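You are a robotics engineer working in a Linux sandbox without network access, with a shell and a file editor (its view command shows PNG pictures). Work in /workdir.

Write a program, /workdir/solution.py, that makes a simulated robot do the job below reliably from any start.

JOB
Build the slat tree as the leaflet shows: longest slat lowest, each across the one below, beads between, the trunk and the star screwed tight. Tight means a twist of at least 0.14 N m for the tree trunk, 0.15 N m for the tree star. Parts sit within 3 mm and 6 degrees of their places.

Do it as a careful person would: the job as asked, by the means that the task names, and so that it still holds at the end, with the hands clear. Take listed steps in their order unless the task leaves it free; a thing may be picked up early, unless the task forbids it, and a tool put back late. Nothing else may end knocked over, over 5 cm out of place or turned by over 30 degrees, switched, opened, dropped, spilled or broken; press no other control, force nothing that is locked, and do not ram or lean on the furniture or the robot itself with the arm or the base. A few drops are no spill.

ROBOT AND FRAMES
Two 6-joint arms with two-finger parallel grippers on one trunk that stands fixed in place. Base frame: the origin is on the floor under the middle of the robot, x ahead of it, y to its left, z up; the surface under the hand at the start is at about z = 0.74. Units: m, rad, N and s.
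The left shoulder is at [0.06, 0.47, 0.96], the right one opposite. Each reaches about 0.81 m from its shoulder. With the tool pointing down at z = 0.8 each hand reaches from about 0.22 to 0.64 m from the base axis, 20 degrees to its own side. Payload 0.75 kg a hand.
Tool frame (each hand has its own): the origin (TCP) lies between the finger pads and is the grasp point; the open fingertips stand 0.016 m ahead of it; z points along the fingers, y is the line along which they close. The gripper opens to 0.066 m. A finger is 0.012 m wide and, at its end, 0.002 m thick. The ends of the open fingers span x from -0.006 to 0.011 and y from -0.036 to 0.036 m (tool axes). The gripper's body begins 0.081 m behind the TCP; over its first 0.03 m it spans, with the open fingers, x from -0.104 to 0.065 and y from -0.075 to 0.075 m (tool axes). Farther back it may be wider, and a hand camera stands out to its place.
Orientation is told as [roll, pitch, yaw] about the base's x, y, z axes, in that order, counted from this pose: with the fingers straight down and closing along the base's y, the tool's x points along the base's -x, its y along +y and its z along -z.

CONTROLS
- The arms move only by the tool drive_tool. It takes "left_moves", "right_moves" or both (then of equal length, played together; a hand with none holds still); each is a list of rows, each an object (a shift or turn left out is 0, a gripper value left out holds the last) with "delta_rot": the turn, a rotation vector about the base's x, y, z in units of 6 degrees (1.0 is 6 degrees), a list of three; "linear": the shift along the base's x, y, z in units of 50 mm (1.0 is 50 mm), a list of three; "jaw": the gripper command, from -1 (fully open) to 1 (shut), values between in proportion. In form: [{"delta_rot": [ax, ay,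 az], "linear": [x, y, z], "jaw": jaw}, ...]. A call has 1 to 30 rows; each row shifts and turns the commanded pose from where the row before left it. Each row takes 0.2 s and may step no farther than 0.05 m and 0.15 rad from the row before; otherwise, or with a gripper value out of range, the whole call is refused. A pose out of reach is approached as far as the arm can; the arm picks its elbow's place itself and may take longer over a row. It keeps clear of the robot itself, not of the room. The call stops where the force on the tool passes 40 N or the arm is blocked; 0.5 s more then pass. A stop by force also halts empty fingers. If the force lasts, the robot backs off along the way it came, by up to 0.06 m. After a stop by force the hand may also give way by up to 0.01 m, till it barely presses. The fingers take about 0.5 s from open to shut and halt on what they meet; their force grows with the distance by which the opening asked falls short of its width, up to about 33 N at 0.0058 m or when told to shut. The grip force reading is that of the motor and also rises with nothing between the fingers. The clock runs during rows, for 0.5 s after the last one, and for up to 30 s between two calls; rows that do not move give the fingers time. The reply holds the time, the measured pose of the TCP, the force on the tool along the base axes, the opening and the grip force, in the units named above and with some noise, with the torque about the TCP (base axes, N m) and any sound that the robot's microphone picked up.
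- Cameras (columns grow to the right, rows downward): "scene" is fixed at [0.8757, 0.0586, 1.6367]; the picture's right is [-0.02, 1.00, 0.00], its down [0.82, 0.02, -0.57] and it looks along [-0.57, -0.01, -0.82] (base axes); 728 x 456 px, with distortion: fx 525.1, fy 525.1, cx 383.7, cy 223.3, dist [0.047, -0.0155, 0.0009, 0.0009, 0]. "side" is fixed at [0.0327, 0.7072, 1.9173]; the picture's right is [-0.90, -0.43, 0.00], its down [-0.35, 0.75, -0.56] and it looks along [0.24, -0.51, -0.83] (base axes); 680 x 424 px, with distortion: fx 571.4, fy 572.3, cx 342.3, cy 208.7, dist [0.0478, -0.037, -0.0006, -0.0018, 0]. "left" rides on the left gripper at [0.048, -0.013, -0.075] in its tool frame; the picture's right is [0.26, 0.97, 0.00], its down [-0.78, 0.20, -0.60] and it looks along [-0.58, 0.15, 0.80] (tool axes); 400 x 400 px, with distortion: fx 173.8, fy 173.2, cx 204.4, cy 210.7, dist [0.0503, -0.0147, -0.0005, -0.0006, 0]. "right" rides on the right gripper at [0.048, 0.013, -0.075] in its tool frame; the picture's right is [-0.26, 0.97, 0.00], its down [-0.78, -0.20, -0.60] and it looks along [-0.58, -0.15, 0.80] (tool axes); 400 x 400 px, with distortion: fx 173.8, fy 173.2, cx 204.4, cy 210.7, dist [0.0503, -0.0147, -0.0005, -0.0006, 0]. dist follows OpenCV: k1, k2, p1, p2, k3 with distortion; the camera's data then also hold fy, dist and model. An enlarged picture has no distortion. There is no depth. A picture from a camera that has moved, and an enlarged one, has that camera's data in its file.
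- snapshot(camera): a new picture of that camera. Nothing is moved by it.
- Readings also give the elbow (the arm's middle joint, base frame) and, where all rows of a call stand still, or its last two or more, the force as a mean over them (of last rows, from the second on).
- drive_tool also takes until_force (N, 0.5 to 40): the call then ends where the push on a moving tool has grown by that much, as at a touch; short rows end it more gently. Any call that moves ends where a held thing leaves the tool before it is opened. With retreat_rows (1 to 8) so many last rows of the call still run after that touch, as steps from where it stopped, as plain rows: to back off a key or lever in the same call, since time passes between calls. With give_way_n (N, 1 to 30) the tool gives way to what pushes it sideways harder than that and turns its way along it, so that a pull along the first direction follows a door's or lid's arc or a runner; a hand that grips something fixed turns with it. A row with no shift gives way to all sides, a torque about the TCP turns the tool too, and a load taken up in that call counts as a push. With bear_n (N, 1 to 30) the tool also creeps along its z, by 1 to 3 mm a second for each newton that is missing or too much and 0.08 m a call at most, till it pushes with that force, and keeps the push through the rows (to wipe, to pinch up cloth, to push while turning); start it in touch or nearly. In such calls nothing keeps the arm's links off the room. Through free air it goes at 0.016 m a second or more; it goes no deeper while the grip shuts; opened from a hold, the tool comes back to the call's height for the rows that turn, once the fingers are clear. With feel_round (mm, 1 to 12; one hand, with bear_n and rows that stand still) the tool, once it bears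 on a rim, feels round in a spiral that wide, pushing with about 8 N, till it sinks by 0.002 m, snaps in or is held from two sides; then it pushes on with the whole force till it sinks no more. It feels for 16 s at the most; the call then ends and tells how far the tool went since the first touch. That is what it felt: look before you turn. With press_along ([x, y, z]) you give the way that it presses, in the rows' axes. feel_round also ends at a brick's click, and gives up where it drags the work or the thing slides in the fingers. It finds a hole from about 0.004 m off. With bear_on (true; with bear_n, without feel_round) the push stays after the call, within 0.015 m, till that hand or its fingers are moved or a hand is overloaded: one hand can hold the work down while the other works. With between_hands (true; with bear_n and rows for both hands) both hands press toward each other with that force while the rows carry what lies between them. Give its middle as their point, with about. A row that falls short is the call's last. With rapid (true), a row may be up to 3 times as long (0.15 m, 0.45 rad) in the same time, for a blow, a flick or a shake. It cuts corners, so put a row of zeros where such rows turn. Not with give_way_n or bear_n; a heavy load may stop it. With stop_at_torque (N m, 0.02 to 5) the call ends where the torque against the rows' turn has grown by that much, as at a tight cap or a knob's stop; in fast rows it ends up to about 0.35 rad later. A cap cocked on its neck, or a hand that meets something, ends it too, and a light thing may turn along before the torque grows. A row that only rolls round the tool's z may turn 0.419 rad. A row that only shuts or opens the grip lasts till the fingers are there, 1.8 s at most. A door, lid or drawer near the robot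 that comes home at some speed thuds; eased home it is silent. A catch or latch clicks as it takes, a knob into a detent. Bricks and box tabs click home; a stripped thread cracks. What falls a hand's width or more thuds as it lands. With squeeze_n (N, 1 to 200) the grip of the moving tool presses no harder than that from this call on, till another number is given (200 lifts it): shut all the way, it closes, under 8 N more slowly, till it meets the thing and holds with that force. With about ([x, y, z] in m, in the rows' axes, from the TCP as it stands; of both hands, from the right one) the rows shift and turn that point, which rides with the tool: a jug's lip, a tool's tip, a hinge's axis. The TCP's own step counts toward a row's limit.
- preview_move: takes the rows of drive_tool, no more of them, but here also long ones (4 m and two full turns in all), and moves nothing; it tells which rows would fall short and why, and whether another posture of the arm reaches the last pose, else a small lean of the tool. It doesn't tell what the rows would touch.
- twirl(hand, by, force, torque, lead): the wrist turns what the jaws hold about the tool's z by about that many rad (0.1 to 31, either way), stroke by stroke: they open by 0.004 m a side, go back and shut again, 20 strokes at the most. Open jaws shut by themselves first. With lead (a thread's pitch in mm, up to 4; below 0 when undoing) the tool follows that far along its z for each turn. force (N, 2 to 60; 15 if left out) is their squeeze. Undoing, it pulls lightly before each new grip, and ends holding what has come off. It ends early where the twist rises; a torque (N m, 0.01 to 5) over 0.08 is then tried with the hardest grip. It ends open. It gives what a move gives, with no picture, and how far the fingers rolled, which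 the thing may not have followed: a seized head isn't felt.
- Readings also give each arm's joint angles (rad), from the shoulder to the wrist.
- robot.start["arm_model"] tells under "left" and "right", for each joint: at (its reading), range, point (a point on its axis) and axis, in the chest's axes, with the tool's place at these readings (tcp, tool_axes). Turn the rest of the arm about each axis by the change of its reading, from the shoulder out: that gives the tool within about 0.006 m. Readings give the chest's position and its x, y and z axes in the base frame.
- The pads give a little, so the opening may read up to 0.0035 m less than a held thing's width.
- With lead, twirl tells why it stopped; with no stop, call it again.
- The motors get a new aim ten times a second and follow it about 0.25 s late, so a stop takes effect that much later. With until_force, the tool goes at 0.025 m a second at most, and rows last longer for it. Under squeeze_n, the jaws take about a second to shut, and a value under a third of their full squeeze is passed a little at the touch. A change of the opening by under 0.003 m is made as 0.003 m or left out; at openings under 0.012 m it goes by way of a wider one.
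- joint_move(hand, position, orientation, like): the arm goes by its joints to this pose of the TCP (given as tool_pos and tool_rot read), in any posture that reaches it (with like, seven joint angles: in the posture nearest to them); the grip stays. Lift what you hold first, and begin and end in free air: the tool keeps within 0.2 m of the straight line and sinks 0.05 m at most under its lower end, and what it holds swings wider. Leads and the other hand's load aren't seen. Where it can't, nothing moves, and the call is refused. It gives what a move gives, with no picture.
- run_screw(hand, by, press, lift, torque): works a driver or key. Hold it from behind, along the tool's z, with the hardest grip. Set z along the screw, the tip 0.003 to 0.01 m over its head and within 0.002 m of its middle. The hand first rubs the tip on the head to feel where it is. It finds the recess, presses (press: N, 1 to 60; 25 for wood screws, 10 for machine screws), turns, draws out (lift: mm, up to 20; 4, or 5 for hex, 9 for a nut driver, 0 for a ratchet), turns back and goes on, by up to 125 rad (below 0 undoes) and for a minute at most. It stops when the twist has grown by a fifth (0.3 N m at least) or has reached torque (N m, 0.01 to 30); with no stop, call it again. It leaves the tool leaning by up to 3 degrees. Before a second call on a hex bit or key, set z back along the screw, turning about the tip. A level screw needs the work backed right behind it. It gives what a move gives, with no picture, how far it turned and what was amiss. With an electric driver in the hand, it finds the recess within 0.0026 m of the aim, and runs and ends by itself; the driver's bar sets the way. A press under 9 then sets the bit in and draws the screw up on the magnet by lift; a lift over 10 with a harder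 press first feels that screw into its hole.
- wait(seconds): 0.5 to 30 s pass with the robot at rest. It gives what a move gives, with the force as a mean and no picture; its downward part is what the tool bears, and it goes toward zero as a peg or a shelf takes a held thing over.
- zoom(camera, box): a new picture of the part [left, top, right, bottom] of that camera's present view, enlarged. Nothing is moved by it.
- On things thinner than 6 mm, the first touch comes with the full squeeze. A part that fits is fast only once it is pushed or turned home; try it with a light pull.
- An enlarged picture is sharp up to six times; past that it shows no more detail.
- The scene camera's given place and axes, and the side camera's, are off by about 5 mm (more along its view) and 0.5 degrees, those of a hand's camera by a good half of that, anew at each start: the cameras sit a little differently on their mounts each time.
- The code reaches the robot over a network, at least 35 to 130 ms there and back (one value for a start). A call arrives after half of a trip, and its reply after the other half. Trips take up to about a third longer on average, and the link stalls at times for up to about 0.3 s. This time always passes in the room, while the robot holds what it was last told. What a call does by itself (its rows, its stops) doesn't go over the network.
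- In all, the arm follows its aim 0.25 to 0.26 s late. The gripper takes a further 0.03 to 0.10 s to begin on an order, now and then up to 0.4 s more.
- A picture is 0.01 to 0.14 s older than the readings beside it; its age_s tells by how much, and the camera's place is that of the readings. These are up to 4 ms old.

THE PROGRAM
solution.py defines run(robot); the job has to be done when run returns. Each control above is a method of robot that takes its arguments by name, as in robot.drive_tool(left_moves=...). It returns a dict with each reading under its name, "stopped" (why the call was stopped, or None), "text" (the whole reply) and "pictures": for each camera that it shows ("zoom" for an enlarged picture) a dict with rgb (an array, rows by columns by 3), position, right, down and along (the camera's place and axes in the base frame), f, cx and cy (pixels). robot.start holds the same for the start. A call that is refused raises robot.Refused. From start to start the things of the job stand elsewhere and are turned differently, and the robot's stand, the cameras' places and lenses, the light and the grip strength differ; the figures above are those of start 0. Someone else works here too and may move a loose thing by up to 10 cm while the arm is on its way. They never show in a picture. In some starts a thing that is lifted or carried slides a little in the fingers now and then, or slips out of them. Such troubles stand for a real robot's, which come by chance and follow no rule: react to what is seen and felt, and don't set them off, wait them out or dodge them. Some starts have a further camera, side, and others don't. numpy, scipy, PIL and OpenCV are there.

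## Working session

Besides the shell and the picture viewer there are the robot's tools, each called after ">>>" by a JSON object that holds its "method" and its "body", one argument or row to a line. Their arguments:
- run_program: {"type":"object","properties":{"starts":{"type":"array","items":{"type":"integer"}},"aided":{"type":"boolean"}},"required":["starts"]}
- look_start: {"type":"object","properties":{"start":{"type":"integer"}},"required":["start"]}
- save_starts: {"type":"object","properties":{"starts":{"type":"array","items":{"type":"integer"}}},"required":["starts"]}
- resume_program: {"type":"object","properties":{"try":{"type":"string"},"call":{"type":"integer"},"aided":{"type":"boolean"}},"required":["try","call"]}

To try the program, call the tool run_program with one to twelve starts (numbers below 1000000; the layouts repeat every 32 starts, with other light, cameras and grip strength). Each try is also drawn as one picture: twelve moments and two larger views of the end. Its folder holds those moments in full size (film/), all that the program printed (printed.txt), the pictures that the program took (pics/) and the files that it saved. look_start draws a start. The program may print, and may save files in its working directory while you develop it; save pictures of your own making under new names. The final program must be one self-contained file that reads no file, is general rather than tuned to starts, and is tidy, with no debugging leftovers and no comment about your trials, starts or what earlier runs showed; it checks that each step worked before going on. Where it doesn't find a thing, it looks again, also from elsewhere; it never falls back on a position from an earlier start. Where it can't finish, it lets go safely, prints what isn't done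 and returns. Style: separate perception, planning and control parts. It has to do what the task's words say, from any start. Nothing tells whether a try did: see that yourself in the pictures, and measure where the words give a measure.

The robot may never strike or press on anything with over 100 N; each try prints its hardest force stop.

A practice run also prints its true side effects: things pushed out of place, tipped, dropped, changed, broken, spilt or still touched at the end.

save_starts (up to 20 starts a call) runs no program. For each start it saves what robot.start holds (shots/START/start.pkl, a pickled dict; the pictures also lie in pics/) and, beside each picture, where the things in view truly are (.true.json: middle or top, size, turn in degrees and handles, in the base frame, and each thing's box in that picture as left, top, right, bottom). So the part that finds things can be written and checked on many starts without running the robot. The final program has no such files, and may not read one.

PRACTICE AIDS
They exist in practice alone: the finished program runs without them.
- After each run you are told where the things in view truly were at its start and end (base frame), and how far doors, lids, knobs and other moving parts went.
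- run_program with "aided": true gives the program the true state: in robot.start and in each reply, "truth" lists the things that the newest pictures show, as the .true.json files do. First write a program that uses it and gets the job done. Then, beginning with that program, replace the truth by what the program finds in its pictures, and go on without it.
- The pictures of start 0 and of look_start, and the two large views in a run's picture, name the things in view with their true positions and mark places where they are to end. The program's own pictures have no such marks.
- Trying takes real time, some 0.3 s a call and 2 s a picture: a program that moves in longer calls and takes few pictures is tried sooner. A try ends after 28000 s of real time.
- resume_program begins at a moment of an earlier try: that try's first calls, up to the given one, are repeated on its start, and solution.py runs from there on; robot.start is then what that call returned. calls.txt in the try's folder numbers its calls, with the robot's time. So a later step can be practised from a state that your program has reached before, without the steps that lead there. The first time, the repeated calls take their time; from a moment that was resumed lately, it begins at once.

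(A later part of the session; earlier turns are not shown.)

```bash
cd /workdir; cat src/30_estimate.py src/32_filter.py
```

```text
# ======================================================================================
# Perception, 1: frames whose poses are estimated, and pictures
# ======================================================================================


class Node:
    """A rigid frame. Its error is a twist in its own axes, held in the filter's columns."""

    def __init__(self, columns, local, parent=None):
        self.columns, self.local, self.parent = columns, local, parent

    def pose(self):
        return self.local if self.parent is None else self.parent.pose() @ self.local

    def place(self):
        return self.pose()[:3, 3].copy()

    def twists(self, size):
        """How the frame moves with each of the filter's errors."""
        result = np.zeros((6, size)) if self.parent is None else self.parent.twists(size)
        if self.columns is not None:
            result[:, self.columns] = adjoint(self.pose())
        return result

    def value(self):
        return self.local

    def assign(self, value, error):
        self.local = value @ frame(error[:3], turn(error[3:]))


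class ArmNode(Node):
    """The tool's true pose: the joints as read, plus their offsets and their sag under gravity."""

    SPREAD = np.r_[np.array([1.5, 2, 2.5, 3, 3, 4]) * DEG, np.array([1, 1, 0.5]) * DEG, [1 * MM] * 3]

    def __init__(self, columns, chain):
        super().__init__(columns, np.zeros(len(self.SPREAD)))
        self.chain, self.read, self.cache = chain, None, (None, None)

    @staticmethod
    def influence(q):
        result = np.hstack([np.eye(6), np.zeros((6, 3))])
        forearm = np.cos(q[1] + q[2])
        tool = forearm * np.cos(q[4]) - np.sin(q[1] + q[2]) * np.sin(q[4]) * np.cos(q[3])
        result[1, 6] = 0.7 * np.cos(q[1]) + 0.5 * forearm + 0.1 * tool - 0.8
        result[2, 7] = forearm + 0.2 * tool - 0.9
        result[4, 8] = tool
        return result

    def true_pose(self, q):
        return shifted(self.chain.pose(q + self.influence(q) @ self.local[:9]), self.local[9:])

    def joints_for(self, pose):
        """The readings at which the tool truly has this pose."""
        q = self.chain.joints(shifted(pose, -self.local[9:]))
        return q - self.influence(q - self.local[:6]) @ self.local[:9]

    def pose(self):
        key = self.read.tobytes() + self.local.tobytes()
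        if key != self.cache[0]:
            self.cache = key, self.true_pose(self.read)
        return self.cache[1]

    def twists(self, size):
        result, influence = np.zeros((6, size)), self.influence(self.read)
        joints = self.chain.twists(self.read + influence @ self.local[:9])
        result[:, self.columns] = np.hstack([joints @ influence, np.eye(6)[:, :3]])
        return result

    def assign(self, value, error):
        self.local = value + error


class Thing(Node):
    def __init__(self, kind, shape, columns, local, parent=None, length=0.0):
        super().__init__(columns, local, parent)
        self.kind, self.shape, self.length = kind, shape, length
        self.solids = [piece for piece in shape if isinstance(piece, Solid)]


def sample(image, pixels):
    """Bilinear samples of an image at an array of (column, row)."""
    flat = np.ascontiguousarray(pixels, np.float32).reshape(-1, 2)
    rows = -(-max(len(flat), 1) // 1000)
    padded = np.zeros((rows * 1000, 2), np.float32)
    padded[:len(flat)] = flat
    values = cv2.remap(image, padded.reshape(rows, 1000, 2), None, cv2.INTER_LINEAR, borderMode=cv2.BORDER_REPLICATE)
    return values.reshape((-1,) + image.shape[2:])[:len(flat)].reshape(pixels.shape[:-1] + image.shape[2:])


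def given_pose(picture):
    left, _, right = np.linalg.svd(np.array([picture['right'], picture['down'], picture['along']], float).T)
    return frame(picture['position'], left @ right)


def white_of(rgb):
    """A camera's colour cast, from the bright and nearly grey pixels."""
    pixels = rgb[::2, ::2].reshape(-1, 3).astype(float)
    grey = pixels[(pixels.max(1) > 110) & (pixels.max(1) < 250) & (pixels.min(1) > 0.75 * pixels.max(1))]
    if len(grey) < 300:
        return np.array([1.05, 1.0, 0.92])
    white = np.median(grey, axis=0)
    return white / white[1]


class Lens:
    def __init__(self, picture):
        self.focal = np.array([picture['f'], picture.get('fy') or picture['f']], float)
        self.centre = np.array([picture['cx'], picture['cy']], float)
        self.distortion = picture.get('dist')
        self.size = np.array(picture['rgb'].shape[1::-1])

    def pixels(self, points):
        """Pixels of points that are given in the camera's axes."""
        depth = np.maximum(points[..., 2], 1e-3)
        x, y = points[..., 0] / depth, points[..., 1] / depth
        if self.distortion is not None:
            k1, k2, p1, p2, k3 = self.distortion
            r2 = np.minimum(x * x + y * y, 3.0)
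            gain = 1 + k1 * r2 + k2 * r2 ** 2 + k3 * r2 ** 3
            x, y = x * gain + 2 * p1 * x * y + p2 * (r2 + 2 * x * x), y * gain + p1 * (r2 + 2 * y * y) + 2 * p2 * x * y
        return np.clip(np.stack([x, y], -1) * self.focal + self.centre, -2e4, 2e4)

    def rays(self, pixels):
        pixels = np.asarray(pixels, float)
        rays = np.concatenate([(pixels - self.centre) / self.focal, np.ones(pixels.shape[:-1] + (1,))], -1)
        for _ in range(5):
            rays[..., :2] += (pixels - self.pixels(rays)) / self.focal
        return rays

    def shows(self, pixels, border=0):
        return ((pixels >= border) & (pixels <= self.size - 1 - border)).all(-1)


class Camera(Node):
    def __init__(self, name, columns, local, parent, picture):
        super().__init__(columns, local, parent)
        self.name, self.given, self.lens, self.white = name, local, Lens(picture), white_of(picture['rgb'])


class View:
    """A picture, with maps that are about 1 where it has a paint's colour and 0 where it is grey."""

    TINTS = ('green', 'red', 'yellow', 'wood')

    def __init__(self, camera, picture):
        self.camera, self.lens = camera, Lens(picture)
        self.rgb = (picture['rgb'] / camera.white).astype(np.float32)
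        clipped = np.clip((picture['rgb'].min(-1, keepdims=True) - 225.0) / 25, 0, 1).astype(np.float32)
        self.rgb += clipped * (self.rgb[..., 1:2] - self.rgb)
        self.smooth = cv2.GaussianBlur(self.rgb, (0, 0), 0.7)
        red, green, blue = np.moveaxis(np.log(self.smooth + 6), -1, 0)
        a, b = red - green, green - blue
        yellow = np.minimum(np.minimum((b - a) / 0.33, b / 0.6), (a + 0.08) / 0.2)
        self.maps = {'green': np.minimum(-a / 0.28, (b + 0.08) / 0.3), 'red': (a - np.abs(b)) / 0.6, 'yellow': yellow,
                     'wood': np.minimum(np.minimum(a / 0.22, b / 0.27), np.minimum(1.5 - 5 * (b - a), 1.0 - 10 * (a - b))),
                     'stone': np.minimum(1.3 - 6 * np.hypot(a, b), (green - 3.3) / 0.8)}
        self.maps['brown'] = np.minimum(np.minimum(a / 0.35, b / 0.25), 2 - 3.5 * (a - b))
        self.maps = {paint: np.clip(values, 0, 1) for paint, values in self.maps.items()}

    def pixels(self, points):
        return self.lens.pixels(carry(inverse(self.camera.pose()), points))

    def slopes(self, points):
        """Pixels per metre, as an array of points by 2 by 3."""
        steps = self.pixels(points[:, None] + 1e-5 * np.vstack([np.eye(3), np.zeros(3)]))
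        return ((steps[:, :3] - steps[:, 3:]) / 1e-5).transpose(0, 2, 1)

    def on_level(self, pixels, z):
        """Where the rays through pixels meet a height; far away for those that never do."""
        pose = self.camera.pose()
        rays = self.lens.rays(pixels) @ pose[:3, :3].T
        return pose[:3, 3] + rays * ((z - pose[2, 3]) / np.minimum(rays[..., 2], -1e-3))[..., None]

    def paint(self, name, pixels):
        return sample(self.maps[name], pixels)

    def find_edges(self, paint, pixels, normals, reach):
        """For outline points: how far along its normal the picture has each edge, and whether it has one."""
        steps = np.arange(-np.ceil(reach.max()) - 3, np.ceil(reach.max()) + 3.1, 0.5)
        lines = pixels[:, None] + normals[:, None] * steps[None, :, None]
        rows, inner = np.arange(len(pixels)), np.arange(6, len(steps) - 7)
        nearness = np.where(np.abs(steps[inner]) <= reach[:, None], np.exp(-(steps[inner] / reach[:, None]) ** 2), 0)
        if paint in self.TINTS:
            painted = self.paint(paint, lines) > 0.5
            score = nearness * (painted[:, inner] & ~painted[:, inner + 1] & ~painted[:, inner + 4])
            best = inner[score.argmax(1)]
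            colours = sample(self.rgb, lines[rows[:, None], best[:, None] + np.arange(-6, 7)])
            # Only the hue that the ground lacks is measured, so shadows beside the edge have no say.
            ground = colours[:, 10:].mean(1) + 1
            hue = colours[:, :4].mean(1) + 1
            hue -= ground * ((hue * ground).sum(1) / (ground ** 2).sum(1))[:, None]
            tint = np.einsum('nsc,nc->ns', colours, hue / (np.linalg.norm(hue, axis=1)[:, None] + 1e-6))
            peak = tint[:, :7].argmax(1)
            inside, outside = tint[rows, peak], tint[:, 10:].mean(1)
            cover = np.clip((tint - outside[:, None]) / np.maximum(inside - outside, 1)[:, None], 0, 1)
            cover[np.arange(13) < peak[:, None]] = 1
            offset = steps[best - 6] + 0.5 * (cover.sum(1) - 0.5)
            found = (score.max(1) > 0) & (inside - outside > 4)
        else:
            colours = sample(self.smooth, lines)
            change = colours[:, 2:] - colours[:, :-2]
            level = colours[:, 1:-1].mean(-1) + 25
            strength = (change.mean(-1) if paint in ('hole', 'black') else np.linalg.norm(change, axis=-1) / 1.7) / level
            here, before, after = strength[:, inner - 1], strength[:, inner - 2], strength[:, inner]
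            good = (here >= before) & (here > after) & (here > (0.012 if paint == 'stone' else 0.03))
            if paint in self.maps:
                good &= self.paint(paint, lines[:, inner - 4]) > 0.5
            score = nearness * good * np.sqrt(np.maximum(here, 0))
            k = score.argmax(1)
            here, before, after = here[rows, k], before[rows, k], after[rows, k]
            offset = steps[inner[k]] + 0.25 * (after - before) / np.maximum(2 * here - before - after, 1e-9)
            found = score.max(1) > 0
        return offset, found & self.lens.shows(pixels + normals * offset[:, None], 3)


def outline(view, thing, piece, count=90):
    """Points on a piece's outline (in the thing's axes) and their outward normals in the picture."""
    nothing = np.zeros((0, 3)), np.zeros((0, 2))
    to_camera = inverse(view.camera.pose()) @ thing.pose()
    points, seen = piece.points, carry(to_camera, piece.points)
    if seen[:, 2].max() < 0.02:
        return nothing
    if isinstance(piece, Rim):
        eye = inverse(to_camera)[:3, 3] - piece.middle
        if piece.facing * eye[2] < 0.4 * norm(eye) or piece.radius * view.lens.focal[0] < 5 * norm(eye):
            return nothing
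    if seen[:, 2].min() < 0.015:
        front = seen[:, 2] >= 0.015
        a, b = np.meshgrid(np.flatnonzero(front), np.flatnonzero(~front))
        share = ((seen[a, 2] - 0.015) / (seen[a, 2] - seen[b, 2]))[..., None]
        points = np.vstack([points[front], (points[a] * (1 - share) + points[b] * share).reshape(-1, 3)])
        seen = carry(to_camera, points)
    flat = seen[:, :2] / seen[:, 2:] * view.lens.focal + view.lens.centre
    if (flat.max(0) < 0).any() or (flat.min(0) > view.lens.size).any():
        return nothing
    a = cv2.convexHull(flat.astype(np.float32), returnPoints=False)[:, 0]
    b = np.roll(a, -1)
    sides = flat[b] - flat[a]
    lengths = np.linalg.norm(sides, axis=1) + 1e-9
    ends = np.r_[0, np.cumsum(lengths)]
    along = np.arange(1.0, ends[-1], max(2.0, ends[-1] / 3000))
    k = np.searchsorted(ends, along) - 1
    share = (along - ends[k]) / lengths[k]
    share = (share * seen[a[k], 2] / (share * seen[a[k], 2] + (1 - share) * seen[b[k], 2]))[:, None]
    samples = points[a[k]] * (1 - share) + points[b[k]] * share
    normals = np.c_[sides[k, 1], -sides[k, 0]] / lengths[k, None]
    normals *= np.sign(((flat[a[k]] - flat[a].mean(0)) * normals).sum(1))[:, None]
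    keep = np.flatnonzero(view.lens.shows(view.lens.pixels(carry(to_camera, samples)), 4))
    keep = keep[::max(1, len(keep) // count)]
    return samples[keep], normals[keep]


def ray_spans(eye, points, pose, solid, margin):
    """Where the rays from the eye (0) through the points (1) enter and leave a slightly grown solid."""
    back = inverse(pose)
    start = carry(back, eye)
    rates = (carry(back, points) - start) @ solid.planes[:, :3].T
    room = margin - (solid.planes[:, :3] @ start + solid.planes[:, 3])
    crossing = room / np.where(np.abs(rates) < 1e-12, 1e-12, rates)
    return np.where(rates < 0, crossing, -np.inf).max(1), np.where(rates >= 0, crossing, np.inf).min(1)


def ray_gaps(eye, points, middles):
    """For each ray and each of some places: how near it passes, and where along it."""
    rays, towards = points - eye, middles - eye
    along = np.maximum(rays @ towards.T / (rays ** 2).sum(1)[:, None], 0)
    squares = (towards ** 2).sum(1) - along ** 2 * (rays ** 2).sum(1)[:, None]
    return np.sqrt(np.maximum(squares, 0)), along


# ======================================================================================
# Perception, 2: the filter
# ======================================================================================


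def spread(flat=0.0, yaw=0.0, rise=0.0, tilt=0.0):
    """Standard deviations of a twist; flat and rise in mm, yaw and tilt in degrees."""
    return np.array([flat * MM, flat * MM, rise * MM, tilt * DEG, tilt * DEG, yaw * DEG])


class Trace:
    """The visible part of one piece's outline in one view, and where the picture has it."""

    def __init__(self, thing, piece, points, normals):
        self.thing, self.piece, self.points, self.normals = thing, piece, points, normals
        self.targets = self.found = self.reach = None

    def linearise(self, view, camera_twists):
        """Pixels of the points, and how they move along their normals with the filter's errors."""
        points = carry(self.thing.pose(), self.points)
        slopes = np.einsum('ni,nij->nj', self.normals, view.slopes(points))
        twists = self.thing.twists(camera_twists.shape[1]) - camera_twists
        return view.pixels(points), np.c_[slopes, np.cross(points, slopes)], twists

    def misses(self, view):
        return ((view.pixels(carry(self.thing.pose(), self.points)) - self.targets) * self.normals).sum(1)


class Sighting:
    """How much of a thing's outline a view should show, and which share of that it does."""

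    def __init__(self, points=0, matched=0):
        self.points, self.share = points, matched / max(points, 1)
        self.seen = points >= 8 and self.share >= 0.6
        self.missing = points >= 8 and not self.seen


class Filter:
    """An iterated Kalman filter over the poses of all frames, measured by outline edges."""

    def __init__(self):
        self.nodes, self.things, self.hands = [], [], []
        self.covariance = np.zeros((0, 0))
        self.random = np.random.default_rng(0)

    def allot(self, deviations):
        size = len(self.covariance)
        self.covariance = np.pad(self.covariance, (0, len(deviations)))
        columns = np.arange(size, size + len(deviations))
        self.covariance[columns, columns] = np.square(deviations)
        return columns

    def enter(self, node):
        self.nodes.append(node)
        if isinstance(node, Thing):
            self.things.append(node)
        return node

    def forget(self, thing):
        self.nodes.remove(thing)
        self.things.remove(thing)
        first, count = thing.columns[0], len(thing.columns)
        self.covariance = np.delete(np.delete(self.covariance, thing.columns, 0), thing.columns, 1)
        for node in self.nodes:
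            if node.columns[0] > first:
                node.columns = node.columns - count

    def loosen(self, node, deviations):
        self.covariance[node.columns, node.columns] += np.square(deviations)

    def reset(self, node, local, parent, deviations):
        """Puts a frame somewhere anew, with no memory of what was known about it."""
        node.local, node.parent = local, parent
        self.covariance[node.columns] = 0
        self.covariance[:, node.columns] = 0
        self.loosen(node, deviations)

    def attach(self, thing, parent, deviations):
        """Lets a thing ride with another frame from now on, keeping what is known of its pose."""
        size, pose = len(self.covariance), thing.pose()
        twists = thing.twists(size) - (0 if parent is None else parent.twists(size))
        change = np.eye(size)
        change[thing.columns] = adjoint(inverse(pose)) @ twists
        self.covariance = change @ self.covariance @ change.T
        thing.local, thing.parent = (pose if parent is None else inverse(parent.pose()) @ pose), parent
        self.loosen(thing, deviations)

    def doubt(self, node, other, point):
        """Covariance of the shift of one frame against another at a point."""
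        size = len(self.covariance)
        twists = node.twists(size) - (0 if other is None else other.twists(size))
        moves = twists[:3] + np.cross(twists[3:].T, point).T
        return moves @ self.covariance @ moves.T

    def apply(self, values, error):
        for node, value in zip(self.nodes, values):
            node.assign(value, error[node.columns])

    def traces(self, view, things):
        """The outlines of things in a view, without what is hidden or lies before its own colour."""
        traces = [Trace(thing, piece, *outline(view, thing, piece))
                  for thing in things for piece in thing.shape if piece.paint]
        traces = [trace for trace in traces if len(trace.points)]
        if not traces:
            return []
        owner = np.concatenate([np.full(len(trace.points), k) for k, trace in enumerate(traces)])
        points = np.concatenate([carry(trace.thing.pose(), trace.points) for trace in traces])
        paints = np.array([trace.piece.paint for trace in traces])[owner]
        eye, keep = view.camera.place(), np.ones(len(points), bool)
        for thing in self.things + [finger for hand in self.hands for finger in hand.fingers]:
            pose = thing.pose()
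            own = np.array([trace.thing is thing for trace in traces])[owner]
            for solid in thing.solids:
                margin = (1.5 if thing.kind == 'finger' else 0.7) * MM
                near = ray_gaps(eye, points, carry(pose, solid.middle[None]))[0][:, 0] < solid.radius + 2 * margin
                itself = np.array([trace.piece is solid or isinstance(trace.piece, Rim) for trace in traces])[owner]
                rows = np.flatnonzero(near & keep & ~(own & itself))
                if len(rows):
                    enters, leaves = ray_spans(eye, points[rows], pose, solid, margin)
                    behind = (paints[rows] == solid.paint) & (solid.paint != 'stone')
                    keep[rows[(enters < leaves) & (leaves > 0) & ((enters < 1) | behind)]] = False
        for hand in self.hands:
            if view.camera.parent is not hand.tool:
                balls = hand.body_balls(hand.arm.read)
                gaps, along = ray_gaps(eye, points, balls[:, :3])
                keep &= ~((gaps < balls[:, 3]) & (along < 1)).any(1)
        for k, trace in enumerate(traces):
            trace.points, trace.normals = trace.points[keep[owner == k]], trace.normals[keep[owner == k]]
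        return [trace for trace in traces if len(trace.points) >= 3]

    def search(self, view, things):
        """The error, among many likely ones, that lays the outlines best on the picture's colours."""
        size = len(self.covariance)
        traces = [trace for trace in self.traces(view, things) if trace.piece.paint in View.TINTS]
        if not traces:
            return np.zeros(size)
        camera_twists, probes = view.camera.twists(size), []
        for trace in traces:
            every = max(1, len(trace.points) // 14)
            points = carry(trace.thing.pose(), trace.points[::every])
            slopes = view.slopes(points)
            moves = np.concatenate([slopes, np.cross(points[:, None], slopes)], -1)
            pixels = view.pixels(points)
            probes.append((trace, pixels, trace.normals[::every], moves, trace.thing.twists(size) - camera_twists))
        values, vectors = np.linalg.eigh(self.covariance)
        root = vectors * np.sqrt(np.maximum(values, 0))
        modes = np.concatenate([(moves @ (twists @ root)).reshape(-1, size) for *_, moves, twists in probes])
        _, sizes, directions = np.linalg.svd(modes, full_matrices=False)
        sizes = sizes / np.sqrt(len(modes) / 2)
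        count = min(int((sizes > 1.0).sum()), 8)
        if count == 0 or sizes[0] < 2:
            return np.zeros(size)
        basis, best, width = root @ directions[:count].T, np.zeros(count), 1.3
        for _ in range(4):
            blur = float(np.clip(0.2 * width * sizes[0], 1.0, 12.0))
            maps = {paint: cv2.GaussianBlur(view.maps[paint], (0, 0), blur) for paint in {t.piece.paint for t in traces}}
            tries = best + width * self.random.standard_normal((900, count))
            tries[0] = best
            score = -0.1 * (tries ** 2).sum(1)
            for trace, pixels, normals, moves, twists in probes:
                moved = pixels + np.einsum('nij,sj->sni', moves @ (twists @ basis), tries)
                image = maps[trace.piece.paint]
                contrast = sample(image, moved - blur * normals) - sample(image, moved + 1.5 * blur * normals)
                score += contrast.sum(1)
            best, width = tries[score.argmax()], 0.45 * width
        return basis @ best

    def fit(self, view, things, start):
        """Moves the estimate to the picture's edges. Gives the new covariance and the sightings."""
        size, values = len(self.covariance), [node.value() for node in self.nodes]
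        error, covariance = start, self.covariance
        for step in range(6):
            self.apply(values, error)
            traces, camera_twists = self.traces(view, things), view.camera.twists(size)
            for trace in traces:
                pixels, rows, twists = trace.linearise(view, camera_twists)
                deviation = np.sqrt(np.maximum(((rows @ (twists @ covariance @ twists.T)) * rows).sum(1), 0))
                trace.reach = np.clip(2.5 * deviation + max(2.0, 5 - step), 0, 10 + view.lens.focal[0] / 40)
                offset, trace.found = view.find_edges(trace.piece.paint, pixels, trace.normals, trace.reach)
                trace.targets = pixels + trace.normals * offset[:, None]
            for _ in range(2):
                information, pull = self.normal_equations(view, traces, max(0.0, 1 - step / 4))
                covariance = np.linalg.solve(np.eye(size) + self.covariance @ information, self.covariance)
                error = covariance @ (information @ error - pull)
                self.apply(values, error)
        counts = {thing: np.zeros(2) for thing in things}
        for trace in traces:
            if trace.piece.paint != 'hole':
                close = np.abs(trace.misses(view)) < 1.2 + 1.2 * self.pixel_noise(view, trace)
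                counts[trace.thing] += len(close), (close & trace.found).sum()
        return (covariance + covariance.T) / 2, {thing: Sighting(*count) for thing, count in counts.items()}

    @staticmethod
    def pixel_noise(view, trace):
        """An edge's error in pixels: the picture's own, and the model's tenth of a millimetre."""
        distance = norm(carry(trace.thing.pose(), trace.points.mean(0)) - view.camera.place())
        faint = 1.0 if trace.piece.paint in ('green', 'red', 'yellow', 'black') else 2.0
        return faint * np.hypot(0.35, 0.1 * MM * view.lens.focal[0] / distance)

    def normal_equations(self, view, traces, caution):
        size = len(self.covariance)
        information, pull, camera_twists = np.zeros((size, size)), np.zeros(size), view.camera.twists(size)
        for trace in traces:
            if trace.found.sum() < 3:
                continue
            pixels, rows, twists = trace.linearise(view, camera_twists)
            misses = ((pixels - trace.targets) * trace.normals).sum(1)
            noise = self.pixel_noise(view, trace)
            scale = 1.5 * noise + caution * 0.5 * trace.reach
            weights = trace.found / (1 + (misses / scale) ** 2) ** 2 / (noise + caution * 0.25 * trace.reach) ** 2
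            weights *= min(0.5, 20 / len(weights))
            # An outline may also look evenly too thick or too thin; that is estimated and dropped.
            total, leverage = weights.sum() + 1 / noise ** 2, weights @ rows
            information += twists.T @ (rows.T @ (rows * weights[:, None]) - np.outer(leverage, leverage) / total) @ twists
            pull += twists.T @ (rows.T @ (weights * misses) - leverage * (weights @ misses) / total)
        return information, pull

    def update(self, view, things):
        """Takes in a view. Things that it doesn't show where they should be have no say."""
        values, still = [node.value() for node in self.nodes], np.zeros(len(self.covariance))
        sightings, things = {}, list(things)
        while things:
            covariance, found = self.fit(view, things, self.search(view, things))
            sightings.update(found)
            doubtful = [thing for thing in things if found[thing].points and found[thing].share < 0.6]
            if not doubtful:
                self.covariance = covariance
                break
            self.apply(values, still)
            worst = min(found[thing].share for thing in doubtful)
            things = [thing for thing in things if thing not in doubtful or found[thing].share > max(0.4, worst)]
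        return sightings
```

```bash
cd /workdir; cat src/34_hand.py src/50_control.py dev/xp.py dev/x4.py dev/show.py dev/build.py
```

```text
class HandModel:
    """What is known of one hand: the arm's errors, the tool, its camera and its fingers."""

    PLAY = spread(0.5, 0.15, 0.5, 0.15)     # what the arm's model leaves unexplained

    def __init__(self, world, name, start):
        chest = frame(start['chest position'], np.array(start['chest axes'], float).T)
        model = start['arm_model'][name]
        self.world, self.name, self.gap = world, name, FULL_GAP
        self.chain = Chain(model, chest)
        self.arm = world.enter(ArmNode(world.allot(ArmNode.SPREAD), self.chain))
        self.tool = world.enter(Node(world.allot(self.PLAY), np.eye(4), self.arm))
        self.fingers = [Thing('finger', finger_shape(side), None, np.eye(4), self.tool) for side in (-1, 1)]
        self.reading = None
        self.take_reply(start)
        picture = start['pictures'][name]
        mount = inverse(self.reading) @ given_pose(picture)
        self.camera = world.enter(Camera(name, world.allot(spread(2.5, 0.4, 3.5, 0.4)), mount, self.tool, picture))

    def take_reply(self, reply):
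        axes = Rotation.from_euler('xyz', reply[self.name + '_tool_rot']).as_matrix() @ POINTING_DOWN
        self.take_reading(frame(reply[self.name + '_tool_pos'], axes))
        self.gap = reply[self.name + '_finger_gap']
        for side, finger in zip((-1, 1), self.fingers):
            finger.local = frame((0, side * self.gap / 2, 0))

    def take_reading(self, reading):
        """The farther the tool has gone, the less is left of what was learnt about its play."""
        if self.reading is not None:
            step = inverse(self.reading) @ reading
            way = max(0.0, norm(step[:3, 3]) + 0.15 * norm(turn_vector(step[:3, :3])) - 0.7 * MM)
            kept, columns = np.exp(-way / 0.12), self.tool.columns
            play = self.tool.local
            self.tool.local = frame(kept * play[:3, 3], turn(kept * turn_vector(play[:3, :3])))
            self.world.covariance[columns] *= kept
            self.world.covariance[:, columns] *= kept
            self.world.loosen(self.tool, self.PLAY * np.sqrt(1 - kept ** 2))
        self.reading, self.arm.read = reading, self.chain.joints(reading)

    def body_balls(self, q):
        """Balls (x, y, z, radius) that fill the arm and the hand without its fingers."""
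        elbow, wrist, _, _ = self.chain.links(q)
        share = np.linspace(0, 1, 7)[:, None]
        links = np.vstack([self.chain.shoulder + share * (elbow - self.chain.shoulder), elbow + share * (wrist - elbow)])
        palm = np.c_[carry(self.arm.true_pose(q), PALM_BALLS[:, :3]), PALM_BALLS[:, 3]]
        return np.vstack([np.c_[links, np.full(len(links), 45 * MM)], palm])


# ======================================================================================
# Control
# ======================================================================================


def line(start, end, step):
    """Poses on the straight way between two, without the first, at most a step apart."""
    shift, rotation = end[:3, 3] - start[:3, 3], turn_vector(end[:3, :3] @ start[:3, :3].T)
    count = int(max(1, np.ceil(norm(shift) / step), np.ceil(norm(rotation) / (4 * step))))
    return [frame(start[:3, 3] + k / count * shift, turn(k / count * rotation) @ start[:3, :3]) for k in range(1, count + 1)]


def row(start, end):
    return {'linear': ((end[:3, 3] - start[:3, 3]) / (50 * MM)).tolist(),
            'delta_rot': (turn_vector(end[:3, :3] @ start[:3, :3].T) / (6 * DEG)).tolist()}


STILL = {'linear': [0.0, 0.0, 0.0]}


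class Hand(HandModel):
    """Moves one arm. A joint that turns back is first led across the dead band of its friction."""

    SAG = np.array([0, -15, -10, 0, 4, 0]) / 1000
    DRAG = np.array([2.2, 12, 9, 3.5, 5, 2]) / 1000

    def __init__(self, robot, world, name):
        super().__init__(world, name, robot.start)
        self.robot, self.sense = robot, np.zeros(6)

    def pose(self):
        return self.tool.pose()

    def joints_for(self, pose):
        return self.arm.joints_for(pose @ inverse(self.tool.local))

    def call(self, control, **arguments):
        reply = getattr(self.robot, control)(**arguments)
        for hand in self.world.hands:
            hand.take_reply(reply)
        return reply

    def drive(self, rows, **options):
        for first in range(0, len(rows), 30):
            reply = self.call('drive_tool', **{self.name + '_moves': rows[first:first + 30]}, **options)
            if reply['stopped']:
                self.sense = np.zeros(6)
                break
        return reply

    def follow(self, path, rest=1, **options):
        """Takes the joints through a list of readings."""
        rows, last = [], self.arm.read
        command = self.chain.pose(last + self.SAG + self.DRAG * self.sense)
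        for q in path:
            self.sense, last = np.clip(self.sense + (q - last) / 0.0005, -1, 1), q
            for pose in line(command, self.chain.pose(q + self.SAG + self.DRAG * self.sense), 0.036):
                rows.append(row(command, pose))
                command = pose
        return self.drive(rows + [STILL] * rest, **options)

    def slide(self, pose, step=10 * MM, **options):
        return self.follow([self.joints_for(p) for p in line(self.pose(), pose, step)], **options)

    def swing(self, q, **options):
        start = self.arm.read
        count = int(np.ceil(np.abs(q - start).max() / 0.08)) + 2
        ease = (1 - np.cos(np.arange(1, count + 1) / count * np.pi)) / 2
        return self.follow([start + share * (q - start) for share in ease], **options)

    def nudge(self, shift, step=2.5 * MM, rest=2, **options):
        """A short straight shift. Only the waist is led, since the other joints keep their sense."""
        azimuth = self.arm.read[0]
        across = np.array([-np.sin(azimuth), np.cos(azimuth), 0])
        sideways, lead = shift @ across, np.zeros(3)
        if abs(sideways) < 0.3 * MM:
            shift = shift - sideways * across
        else:
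            radius = norm((self.tool.place() - self.chain.shoulder)[:2])
            lead = (np.sign(sideways) - self.sense[0]) * self.DRAG[0] * radius * across
            self.sense[0] = np.sign(sideways)
        count, before = int(np.ceil(norm(shift) / step + 1e-6)), self.arm.read
        rows = [row(np.eye(4), frame(shift / count + (k == 0) * lead)) for k in range(count)]
        reply = self.drive(rows + [STILL] * rest, **options)
        moved = self.arm.read - before
        self.sense[1:] = np.where(np.abs(moved) > 0.004, np.sign(moved), self.sense)[1:]
        return reply

    def grip(self, gap, **options):
        return self.drive([{'jaw': float(np.clip(1 - 2 * gap / FULL_GAP, -1, 1))}], **options)

# ---- experiment helpers (dev only) ----
import pickle,time
np.set_printoptions(precision=2,suppress=True,linewidth=200)
LOG=[]
class Spy:
    def __init__(s,r): s.r=r;s.start=r.start;s.Refused=r.Refused;s.tag='';s.n=0
    def __getattr__(s,n):
        def f(**k):
            r=getattr(s.r,n)(**k);s.n+=1
            if n in('snapshot','zoom'): LOG.append(dict(kind='pic',tag=s.tag,cam=k['camera'],pic=list(r['pictures'].values())[0],truth=r.get('truth'),n=s.n))
            else: LOG.append(dict(kind='move',tag=s.tag,call=n,args=k,r={a:b for a,b in r.items() if a!='pictures'},n=s.n))
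            return r
        return f
def from_truth(W,truth,flat=0.4,yaw=0.4):
    for t in truth:
        n=t['name'];z=TABLE_Z;L=0
        if n=='tree slat': L=t['size'][0];k,sh='slat',slat_shape(L)
        elif n=='barrel bead': k,sh='bead',bead_shape()
        elif n=='cast stone base': k,sh='base',base_shape()
        elif n=='tree trunk': k,sh,z='trunk',trunk_shape(),TABLE_Z+TRUNK_SEAT
        elif n=='tree star': k,sh,z='star',star_shape(),TABLE_Z+STAR_SEAT
        elif n=='trunk holder': k,sh='holder',holder_shape()
        else: continue
        W.enter(Thing(k,sh,W.allot(spread(flat,yaw,0.05,0.03)),frame(t['centre'][:2]+[z],turn_z(t['yaw']*DEG)),None,L))
class X:
    def __init__(s,robot):
        s.robot=robot=Spy(robot);st=robot.start;s.W=W=Filter()
        s.L,s.R=W.hands=[Hand(robot,W,n) for n in('left','right')]
        s.C={h.name:h.camera for h in W.hands}
        for n in('scene','side'): s.C[n]=W.enter(Camera(n,W.allot(spread(5,.5,8,.5)),given_pose(st['pictures'][n]),None,st['pictures'][n]))
        from_truth(W,st['truth'])
        for n in('scene','side','left','right'): s.take(n,st['pictures'][n],'start')
    def get(s,k): return [t for t in s.W.things if t.kind==k]
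    def take(s,cam,pic,tag,things=None,say=False):
        for h in s.W.hands:
            if h.name==cam: h.take_reading(given_pose(pic)@inverse(h.camera.given))
        v=View(s.C[cam],pic);before=s.C[cam].pose();S=s.W.update(v,s.W.things if things is None else things)
        d=inverse(before)@s.C[cam].pose()
        if say: print(cam[:2],tag,'jump %.1fmm %.2fdeg'%(norm(d[:3,3])/MM,norm(turn_vector(d[:3,:3]))/DEG),' '.join('%s%d'%(t.kind[:2],min(9,q.share*10)) for t,q in S.items() if q.points>=8))
        if LOG and LOG[-1]['kind']=='pic': LOG[-1].update(campose=s.C[cam].pose(),white=s.C[cam].white,things=[(t.kind,t.length,t.pose()) for t in s.W.things],tools=[(h.pose(),h.gap) for h in s.W.hands])
        return S
    def look(s,cam,tag,at=None,r=0.03,things=None,say=False):
        s.robot.tag=tag
        if at is None: pic=s.robot.snapshot(camera=cam)['pictures'][cam]
        else:
            c=s.C[cam];p=carry(inverse(c.pose()),at);px=c.lens.pixels(p);w=r/p[2]*c.lens.focal[0]*np.sqrt(1+(p[0]**2+p[1]**2)/p[2]**2)
            box=np.clip(np.r_[px-w,px+w],0,np.r_[c.lens.size,c.lens.size])
            if min(box[2:]-box[:2])<8: return {}
            pic=s.robot.zoom(camera=cam,box=box.tolist())['pictures']['zoom']
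        return s.take(cam,pic,tag,things,say)
    def err(s,h,pose,tag=''):
        p=h.pose();print(tag,'err',(p[:3,3]-pose[:3,3])/MM,turn_vector(p[:3,:3]@pose[:3,:3].T)/DEG)
    def save(s): pickle.dump(dict(start=s.robot.start,log=LOG),open('log.pkl','wb'))
def azim(h,p): return float(np.arctan2(p[1]-h.chain.shoulder[1],p[0]-h.chain.shoulder[0]))
def run(robot):
    x=X(robot)
    try: main(x)
    finally: x.save()
def tru(x,names,cam='side'):
    r=x.robot.snapshot(camera=cam)
    print('TRUTH',[(t['name'][-5:],t['centre'],t['yaw'],t['tilt']) for t in r['truth'] if any(n in t['name'] for n in names)])
def extra(r,h): return {k:v for k,v in r.items() if k not in('text','truth','pictures') and not k.startswith(('left','right','chest'))},r[h+'_ft_torque'],r[h+'_contact_force'],r[h+'_tool_pos']
def at(h,p,yaw,lean=0): h.swing(h.joints_for(frame(p,tool_axes(yaw,lean*DEG))),rest=2)
def descend(x,h,goal,key,heights,tag='',**k):
    for z in heights:
        g=shifted(goal(),[0,0,z*MM]);r=h.nudge(carry(g,key)-carry(h.pose(),key),**k)
        p=h.pose();print(tag,z,'err',(carry(p,key)-carry(g,key))/MM,turn_vector(p[:3,:3]@g[:3,:3].T)/DEG,'F',r.get(h.name+'_mean force'),r['stopped'] or '')
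def upright(thing,place):
    return frame(place,turn(np.cross(thing.pose()[:3,2],UP))@thing.pose()[:3,:3])
def survey(x):
    for p,yaw in [((0.33,0.15,0.98),-60),((0.3,0.15,0.88),-120),((0.36,0.3,0.93),0),((0.3,0.33,1.0),-30)]:
        at(x.L,p,yaw*DEG,0);x.look('left','grid')
    for p,yaw in [((0.33,-0.15,0.98),60),((0.36,-0.3,0.93),0),((0.3,-0.1,0.88),120),((0.33,-0.25,1.0),-60)]:
        at(x.R,p,yaw*DEG,0);x.look('right','grid')
def hold_base(x):
    L=x.L;base=x.get('base')[0];b=base.place();a=azim(L,b);A=tool_axes(a,56*DEG)
    goal=lambda: frame(base.place()+[0,0,BASE_HEIGHT]-0.026*np.array([np.cos(a),np.sin(a),0])-A@[0.008,0,FINGERTIP],A)
    L.grip(0.044)
    L.swing(L.joints_for(shifted(goal(),[0,0,0.04])),rest=2);x.look('left','near');x.look('left','stud',base.place()+[0,0,.03],.015)
    L.slide(shifted(goal(),[0,0,0.015]));descend(x,L,goal,np.zeros(3),[7,2],'hold')
    r=L.drive([STILL]*8,bear_n=15,press_along=[0,0,-1],bear_on=True);print('bear',extra(r,'left'));x.err(L,goal(),'held')
    x.W.loosen(base,spread(1));x.W.loosen(L.tool,spread(1,.3,1,.3));x.look('left','near',say=True);x.look('left','stud',base.place()+[0,0,.03],.015,say=True)

def main(x):
    L,R,W=x.L,x.R,x.W
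    base,trunk,star=x.get('base')[0],x.get('trunk')[0],x.get('star')[0]
    survey(x);hold_base(x)
    t=trunk.place();a=azim(R,t);top=t+[0,0,TRUNK_HEIGHT]
    at(R,top+[0,0,0.035],a)
    x.look('right','near',say=True);x.look('right','tip',top,0.02,say=True)
    R.grip(0.03)
    goal=lambda:frame(trunk.place()+[0,0,TRUNK_HEIGHT-0.03],tool_axes(a,0))
    R.slide(shifted(goal(),[0,0,0.015]));x.look('right','near',say=True);x.look('right','tip',top-[0,0,0.02],0.03,say=True)
    descend(x,R,goal,np.zeros(3),[7,0],'pick')
    r=R.grip(0);print('gap',R.gap,r['right_finger_force'])
    W.attach(trunk,R.tool,spread(1,10,1,1))
    R.slide(shifted(R.pose(),[0,0,0.06]),rest=2);W.loosen(trunk,spread(1,10,1,2))
    x.look('right','held',say=True);x.look('right','heldz',trunk.place()+[0,0,0.02],0.04,say=True);print('trunk in hand',trunk.local[:3,3]/MM,trunk.local[:3,2]/DEG)
    A=upright(trunk,[0,0,0])[:3,:3];A=turn_z(azim(R,base.place())-a)@A
    goal=lambda:frame(base.place()+[0,0,STUD_TOP],turn(np.cross(trunk.pose()[:3,2],UP))@trunk.pose()[:3,:3])@inverse(trunk.local)
    R.swing(R.joints_for(frame(base.place()+[0,0,STUD_TOP+0.03],A)@inverse(trunk.local)),rest=2)
    R.slide(shifted(goal(),[0,0,.02]),step=5*MM,rest=2)
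    for z in (13,8):
        descend(x,R,goal,trunk.local[:3,3],[z],'trunk')
        x.look('right','heldz',trunk.place(),0.05,say=True);x.look('left','lz',base.place()+[0,0,.045],0.03,say=True)
        print('trunk in hand',trunk.local[:3,3]/MM,trunk.local[:3,2]/DEG)
    descend(x,R,goal,trunk.local[:3,3],[4],'trunk')
    for k in range(4):
        r=R.nudge(np.array([0,0,-3*MM]));print('down',(trunk.place()-base.place())/MM,r['right_mean force'])
    x.look('left','lz',base.place()+[0,0,.035],0.03,say=True);tru(x,['base','tree trunk'])
    print('calls',x.robot.n)
    for k in range(5):
        r=R.call('twirl',hand='right',by=31,force=30,torque=0.25,lead=1.25);print(extra(r,'right'),r['text'].split('\n')[-1])
        x.look('left','lz',base.place()+[0,0,.035],0.03,things=[]);tru(x,['base','tree trunk'])
        if r['stopped']: break
from lib import *
def recon(D,e):
    """Filter-like object with the poses logged at a picture."""
    W=Filter();shp=dict(bead=bead_shape,base=base_shape,trunk=trunk_shape,star=star_shape,holder=holder_shape)
    for k,L,p in e['things']: W.things.append(Thing(k,slat_shape(L) if k=='slat' else shp[k](),None,p,None,L))
    c=Camera(e['cam'],None,e['campose'],None,e['pic']);c.white=e['white']
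    class H: pass
    for p,g in e['tools']:
        h=H();h.tool=None;h.fingers=[Thing('finger',finger_shape(s),None,p@frame((0,s*g/2,0))) for s in(-1,1)];W.hands.append(h)
    return W,View(c,e['pic'])
if __name__=='__main__':
    D=load(int(sys.argv[1]));tags=sys.argv[2].split(',');P=[e for e in D['log'] if e['kind']=='pic' and 'things' in e and (e['tag'] in tags or str(e['n']) in tags)]
    ims=[]
    for e in P:
        W,v=recon(D,e);ims.append(overlay(W,v,things=[] if 'raw' in sys.argv else None,fingers='f' in sys.argv))
    print(len(ims));sheet(ims,cols=int(sys.argv[3]) if len(sys.argv)>3 else 4,labels=['%s %s %d'%(e['cam'],e['tag'],e['n']) for e in P])
import sys,glob
parts=sorted(glob.glob('/workdir/src/[1-6]*.py'))
if len(sys.argv)>1: parts=[p for p in parts if '/6' not in p or sys.argv[1].startswith('y')]+(['/workdir/dev/xp.py'] if sys.argv[1].startswith('x') else [])+['/workdir/dev/%s.py'%sys.argv[1]]
s=''.join(open(p).read() for p in parts)
compile(s,'solution.py','exec');open('/workdir/solution.py','w').write(s);print(len(s.splitlines()),'lines')
```

```bash
cd /workdir; cat dev/lib.py dev/vw.py dev/x5.py dev/lay.py; ls runs; cat runs/013*/printed.txt | tail -40; tail -20 runs/013*/calls.txt
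```

```text
import glob,pickle,sys,numpy as np,cv2
from vw import load,sheet
for _f in sorted(glob.glob('/workdir/src/[1-6]*.py')): exec(compile(open(_f).read(),_f,'exec'))
np.set_printoptions(precision=2,suppress=True,linewidth=200)
def overlay(W,view,things=None,scale=1,fingers=False,gamma=0.75):
    im=(255*np.clip(view.rgb/255,0,1)**gamma).astype(np.uint8)
    if scale!=1: im=cv2.resize(im,None,fx=scale,fy=scale,interpolation=cv2.INTER_CUBIC)
    im=np.ascontiguousarray(im)
    def dot(p,c): cv2.circle(im,tuple(int(v) for v in np.round((p+.5)*scale-.5)),1 if scale>1 or view.lens.focal[0]>400 else 0,c,-1)
    for t in W.traces(view,W.things if things is None else things):
        for p in view.pixels(carry(t.thing.pose(),t.points)): dot(p,(255,0,255) if t.piece.paint!='red' else (0,255,255))
    if fingers:
        for h in W.hands:
            for f in h.fingers:
                for s in f.solids:
                    for p in view.pixels(carry(f.pose(),outline(view,f,s,300)[0])): dot(p,(255,255,0))
    return im
def from_truth(W,truth,flat=0.4,yaw=0.4):
    for t in truth:
        n=t['name'];z=TABLE_Z;L=0
        if n=='tree slat': L=t['size'][0];k,sh='slat',slat_shape(L)
        elif n=='barrel bead': k,sh='bead',bead_shape()
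        elif n=='cast stone base': k,sh='base',base_shape()
        elif n=='tree trunk': k,sh,z='trunk',trunk_shape(),TABLE_Z+TRUNK_SEAT
        elif n=='tree star': k,sh,z='star',star_shape(),TABLE_Z+STAR_SEAT
        elif n=='trunk holder': k,sh='holder',holder_shape()
        else: continue
        W.enter(Thing(k,sh,W.allot(spread(flat,yaw,0.05,0.03)),frame(t['centre'][:2]+[z],turn_z(t['yaw']*DEG)),None,L))
import numpy as np, cv2, pickle, glob
from PIL import Image
def load(n):
    d=glob.glob(f'/workdir/runs/{n:03d}_*')[0]
    return pickle.load(open(d+'/log.pkl','rb'))
def sheet(ims,out='/workdir/dev/a.png',cols=3,size=None,labels=None):
    ims=[np.ascontiguousarray(i) for i in ims]
    if size: ims=[cv2.resize(i,(int(i.shape[1]*size/max(i.shape[:2])),int(i.shape[0]*size/max(i.shape[:2]))),interpolation=cv2.INTER_AREA if max(i.shape[:2])>size else cv2.INTER_CUBIC) for i in ims]
    H=max(i.shape[0] for i in ims);W=max(i.shape[1] for i in ims)
    cols=min(cols,len(ims))
    rows=(len(ims)+cols-1)//cols
    S=np.zeros((rows*H,cols*W,3),np.uint8)
    for k,i in enumerate(ims):
        y,x=(k//cols)*H,(k%cols)*W
        S[y:y+i.shape[0],x:x+i.shape[1]]=i
        if labels: cv2.putText(S,str(labels[k]),(x+3,y+14),0,0.45,(0,255,255),1)
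    Image.fromarray(S).save(out)

def fine(h,t,key,mode,step):
    p=h.pose();d=carry(t,key)-carry(p,key);q=h.arm.read
    n=max(1,int(np.ceil(abs(d[2])/step)));rot=np.zeros(3);extra=np.zeros(3);kr=np.zeros(3)
    tang=np.array([-np.sin(q[0]),np.cos(q[0]),0]);r=norm((p[:3,3]-h.chain.shoulder)[:2])
    if mode in'BD':
        want=d@tang
        if abs(want)<0.3*MM: d=d-want*tang
        else:
            kick=(np.sign(want)-h.sense[0])*0.0022;h.sense[0]=np.sign(want);extra=kick*r*tang
    if mode=='C':
        w=h.chain.wrist(p);arm=carry(p,key)-w
        flat=np.r_[d[:2],0];rot=np.cross(UP,flat)/arm[2]
        d=np.array([0,0,d[2]-np.cross(rot,arm)[2]])+np.cross(rot,p[:3,3]-w)
    rows=[dict(linear=((d/n+(extra if k==0 else 0))/.05).tolist(),delta_rot=(rot/n/(6*DEG)).tolist()) for k in range(n)]
    h.drive(rows+[STILL]*2)
def main(x):
    L,R=x.L,x.R;rng=np.random.default_rng(1);E={}
    def trial(h,p,yaw,lean,key,mode):
        g=frame(p,tool_axes(yaw,lean*DEG));x.robot.tag='t'
        at(h,np.array(p)+[rng.uniform(-.05,.0),rng.uniform(.03,.12)*(1 if h is L else -1),rng.uniform(-.02,.03)],yaw,lean)
        h.swing(h.joints_for(shifted(g,[0,0,.04])),rest=0);out=[]
        h.slide(shifted(g,[0,0,.02]),step=5*MM,rest=2)
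        for z in (13,8,4,0,-4):
            t=shifted(g,[0,0,z*MM]);fine(h,t,key,mode,(6 if mode=='D' else 1.5)*MM);e=(carry(h.pose(),key)-carry(t,key))/MM
            a=h.arm.read[0];out.append([e[0]*np.cos(a)+e[1]*np.sin(a),-e[0]*np.sin(a)+e[1]*np.cos(a),e[2]])
        E.setdefault((h.name,mode),[]).append((out,norm(turn_vector(h.pose()[:3,:3]@g[:3,:3].T))/DEG))
    at(L,(0.3,0.33,1.0),-0.5)
    for k in range(20):
        p=(rng.uniform(.29,.33),rng.uniform(-.05,-.01),0.965)
        trial(R,p,azim(R,p),0,np.array([0,0,.1*(k//4%2)]),'ABCD'[k%4])
    at(R,(0.3,-0.3,1.0),0.5)
    for k in range(20):
        p=(rng.uniform(.29,.35),rng.uniform(-.05,-.01),0.965)
        trial(L,p,azim(L,p)+(-1)**(k//4)*45*DEG,25,np.array([0,0,0]),'ABCD'[k%4])
    for k,v in E.items():
        e=np.array([a for a,b in v]);rms=np.sqrt((e**2).mean(0))
        print(k,'rad',rms[:,0],'tan',rms[:,1],'z',rms[:,2],'rot',np.mean([b for a,b in v]).round(2))
import json,glob,numpy as np
def truth(s):
    T={}
    for f in sorted(glob.glob(f'/workdir/shots/{s}/pics/*.true.json')):
        d=json.load(open(f))
        d=d['things'] if isinstance(d,dict) else d
        for t in d:
            T[(t['name'],tuple(t.get('centre',t.get('top',[0]))))]=t
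    return list(T.values())
if __name__=='__main__':
  for s in range(32):
    T=truth(s);g=lambda n:[t['centre'] for t in T if t['name']==n]
    b=g('cast stone base')[0];tr=g('tree trunk')[0];st=g('tree star')[0]
    dR=lambda p:np.hypot(p[0]-.06,p[1]+.47);dL=lambda p:np.hypot(p[0]-.06,p[1]-.47)
    print(s,'base',b[:2],'R%.2f L%.2f'%(dR(b),dL(b)),'trunk',tr[:2],'%.2f'%dR(tr),'star %.2f'%dR(st),'slat %.2f'%max(map(dL,g('tree slat'))),'bead %.2f'%max(map(dR,g('barrel bead'))))
003_start25
004_start25
005_start25
006_start25
007_start19
008_start19
009_start19
010_start19
011_start19
012_start19
013_start19
hold 7 err [-0.69  1.25 -1.33] [ 0.81 -1.99  1.98] F [0.67, -0.84, 3.71] 
hold 2 err [-1.43  1.66  0.16] [ 0.98 -1.92  2.06] F [-2.05, 4.6, 6.36] 
bear ({'stopped': None, 'clock': 62.4}, [-0.1, 0.36, 0.08], [-1.7, 3.0, 16.7], [0.3511, 0.0114, 0.7838])
held err [ 3.01 -7.5   0.86] [-1.87 -2.27  2.92]
le near jump 1.3mm 0.14deg ba9 sl8 be9 be8 tr9 st7 ho8
le stud jump 0.5mm 0.14deg ba7 tr9 st9 ho9
ri near jump 3.1mm 0.36deg ba6 sl6 be9 tr8 st6 ho9
ri tip jump 0.4mm 0.09deg tr4 ho9
ri near jump 0.2mm 0.07deg be9 tr9 st7 ho9
ri tip jump 0.4mm 0.10deg tr9 ho9
pick 7 err [-0.88 -0.35  2.43] [-0.28  0.66 -0.3 ] F [-1.62, -0.5, -3.8] 
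pick 0 err [2.34 1.12 7.7 ] [ 0.28 -0.28 -0.32] F [5.17, 2.72, 1.61] 
gap 0.0047 28.9
ri held jump 0.1mm 0.06deg ba7 sl9 be9 tr8 st6 ho9
ri heldz jump 0.3mm 0.09deg tr5 st9 ho9
trunk in hand [  3.14  -0.3  163.99] [ -0.42   0.02 -57.29]
trunk 13 err [1.26 0.15 2.29] [ 0.17  0.06 -0.14] F [8.55, 12.94, 1.84] 
ri heldz jump 0.4mm 0.02deg ba9 tr4
le lz jump 0.2mm 0.04deg ba7 tr3 st9 ho9
trunk in hand [  3.17  -0.31 164.03] [ -0.42   0.02 -57.29]
trunk 8 err [ 1.33 -0.43 -1.81] [-0.04 -0.26 -0.07] F [9.67, 14.36, 0.72] 
ri heldz jump 0.3mm 0.04deg ba9 tr4
le lz jump 0.1mm 0.01deg ba7 tr6 st9 ho9
trunk in hand [  2.98  -0.4  162.4 ] [  0.08   0.18 -57.3 ]
trunk 4 err [ 0.52 -0.7  -1.36] [ 0.28 -0.64 -0.1 ] F [9.86, 15.21, 0.49] 
down [-0.07 -0.69 37.44] [9.43, 13.62, 0.52]
down [ 0.03 -0.1  34.72] [8.56, 12.65, 0.62]
down [ 0.53  0.29 32.41] [8.57, 12.88, 0.43]
down [ 1.2   0.73 29.68] [8.78, 13.68, -0.12]
le lz jump 0.1mm 0.04deg ba9 tr3 st8 ho9
TRUTH [(' base', [0.357, -0.018, 0.759], -49.0, 0), ('trunk', [0.357, -0.018, 0.863], -170.0, 0)]
calls 56
({'stopped': None, 'clock': 174.7, 'fingers rolled': 7.069, 'strokes': 8}, [-0.12, 0.14, 0.0], [1.0, 2.0, 0.6], [0.358, -0.0176, 0.9193]) strokes: 8
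TRUTH [(' base', [0.358, -0.019, 0.758], -49.0, 0), ('trunk', [0.358, -0.019, 0.862], 133.0, 0)]
({'stopped': 'the force on the tool changed by as much as was asked; the commanded pose is now the measured one', 'clock': 256.6, 'fingers rolled': 4.398, 'strokes': 3}, [0.2, -0.03, -0.01], [-3.5, -5.1, -3.4], [0.3572, -0.0167, 0.9511]) strokes: 3
TRUTH [(' base', [0.358, -0.019, 0.758], -50.0, 0), ('trunk', [0.358, -0.019, 0.861], -134.0, 0)]
43 84.7 s drive_tool
44 86.5 s drive_tool
45 86.7 s zoom
46 87.0 s zoom
47 89.0 s drive_tool
48 89.2 s zoom
49 89.5 s zoom
50 91.0 s drive_tool
51 92.5 s drive_tool
52 93.9 s drive_tool
53 95.3 s drive_tool
54 96.7 s drive_tool
55 96.8 s zoom
56 97.2 s snapshot
57 174.7 s twirl
58 174.8 s zoom
59 174.9 s snapshot
60 256.6 s twirl
61 256.7 s zoom
62 256.9 s snapshot
```

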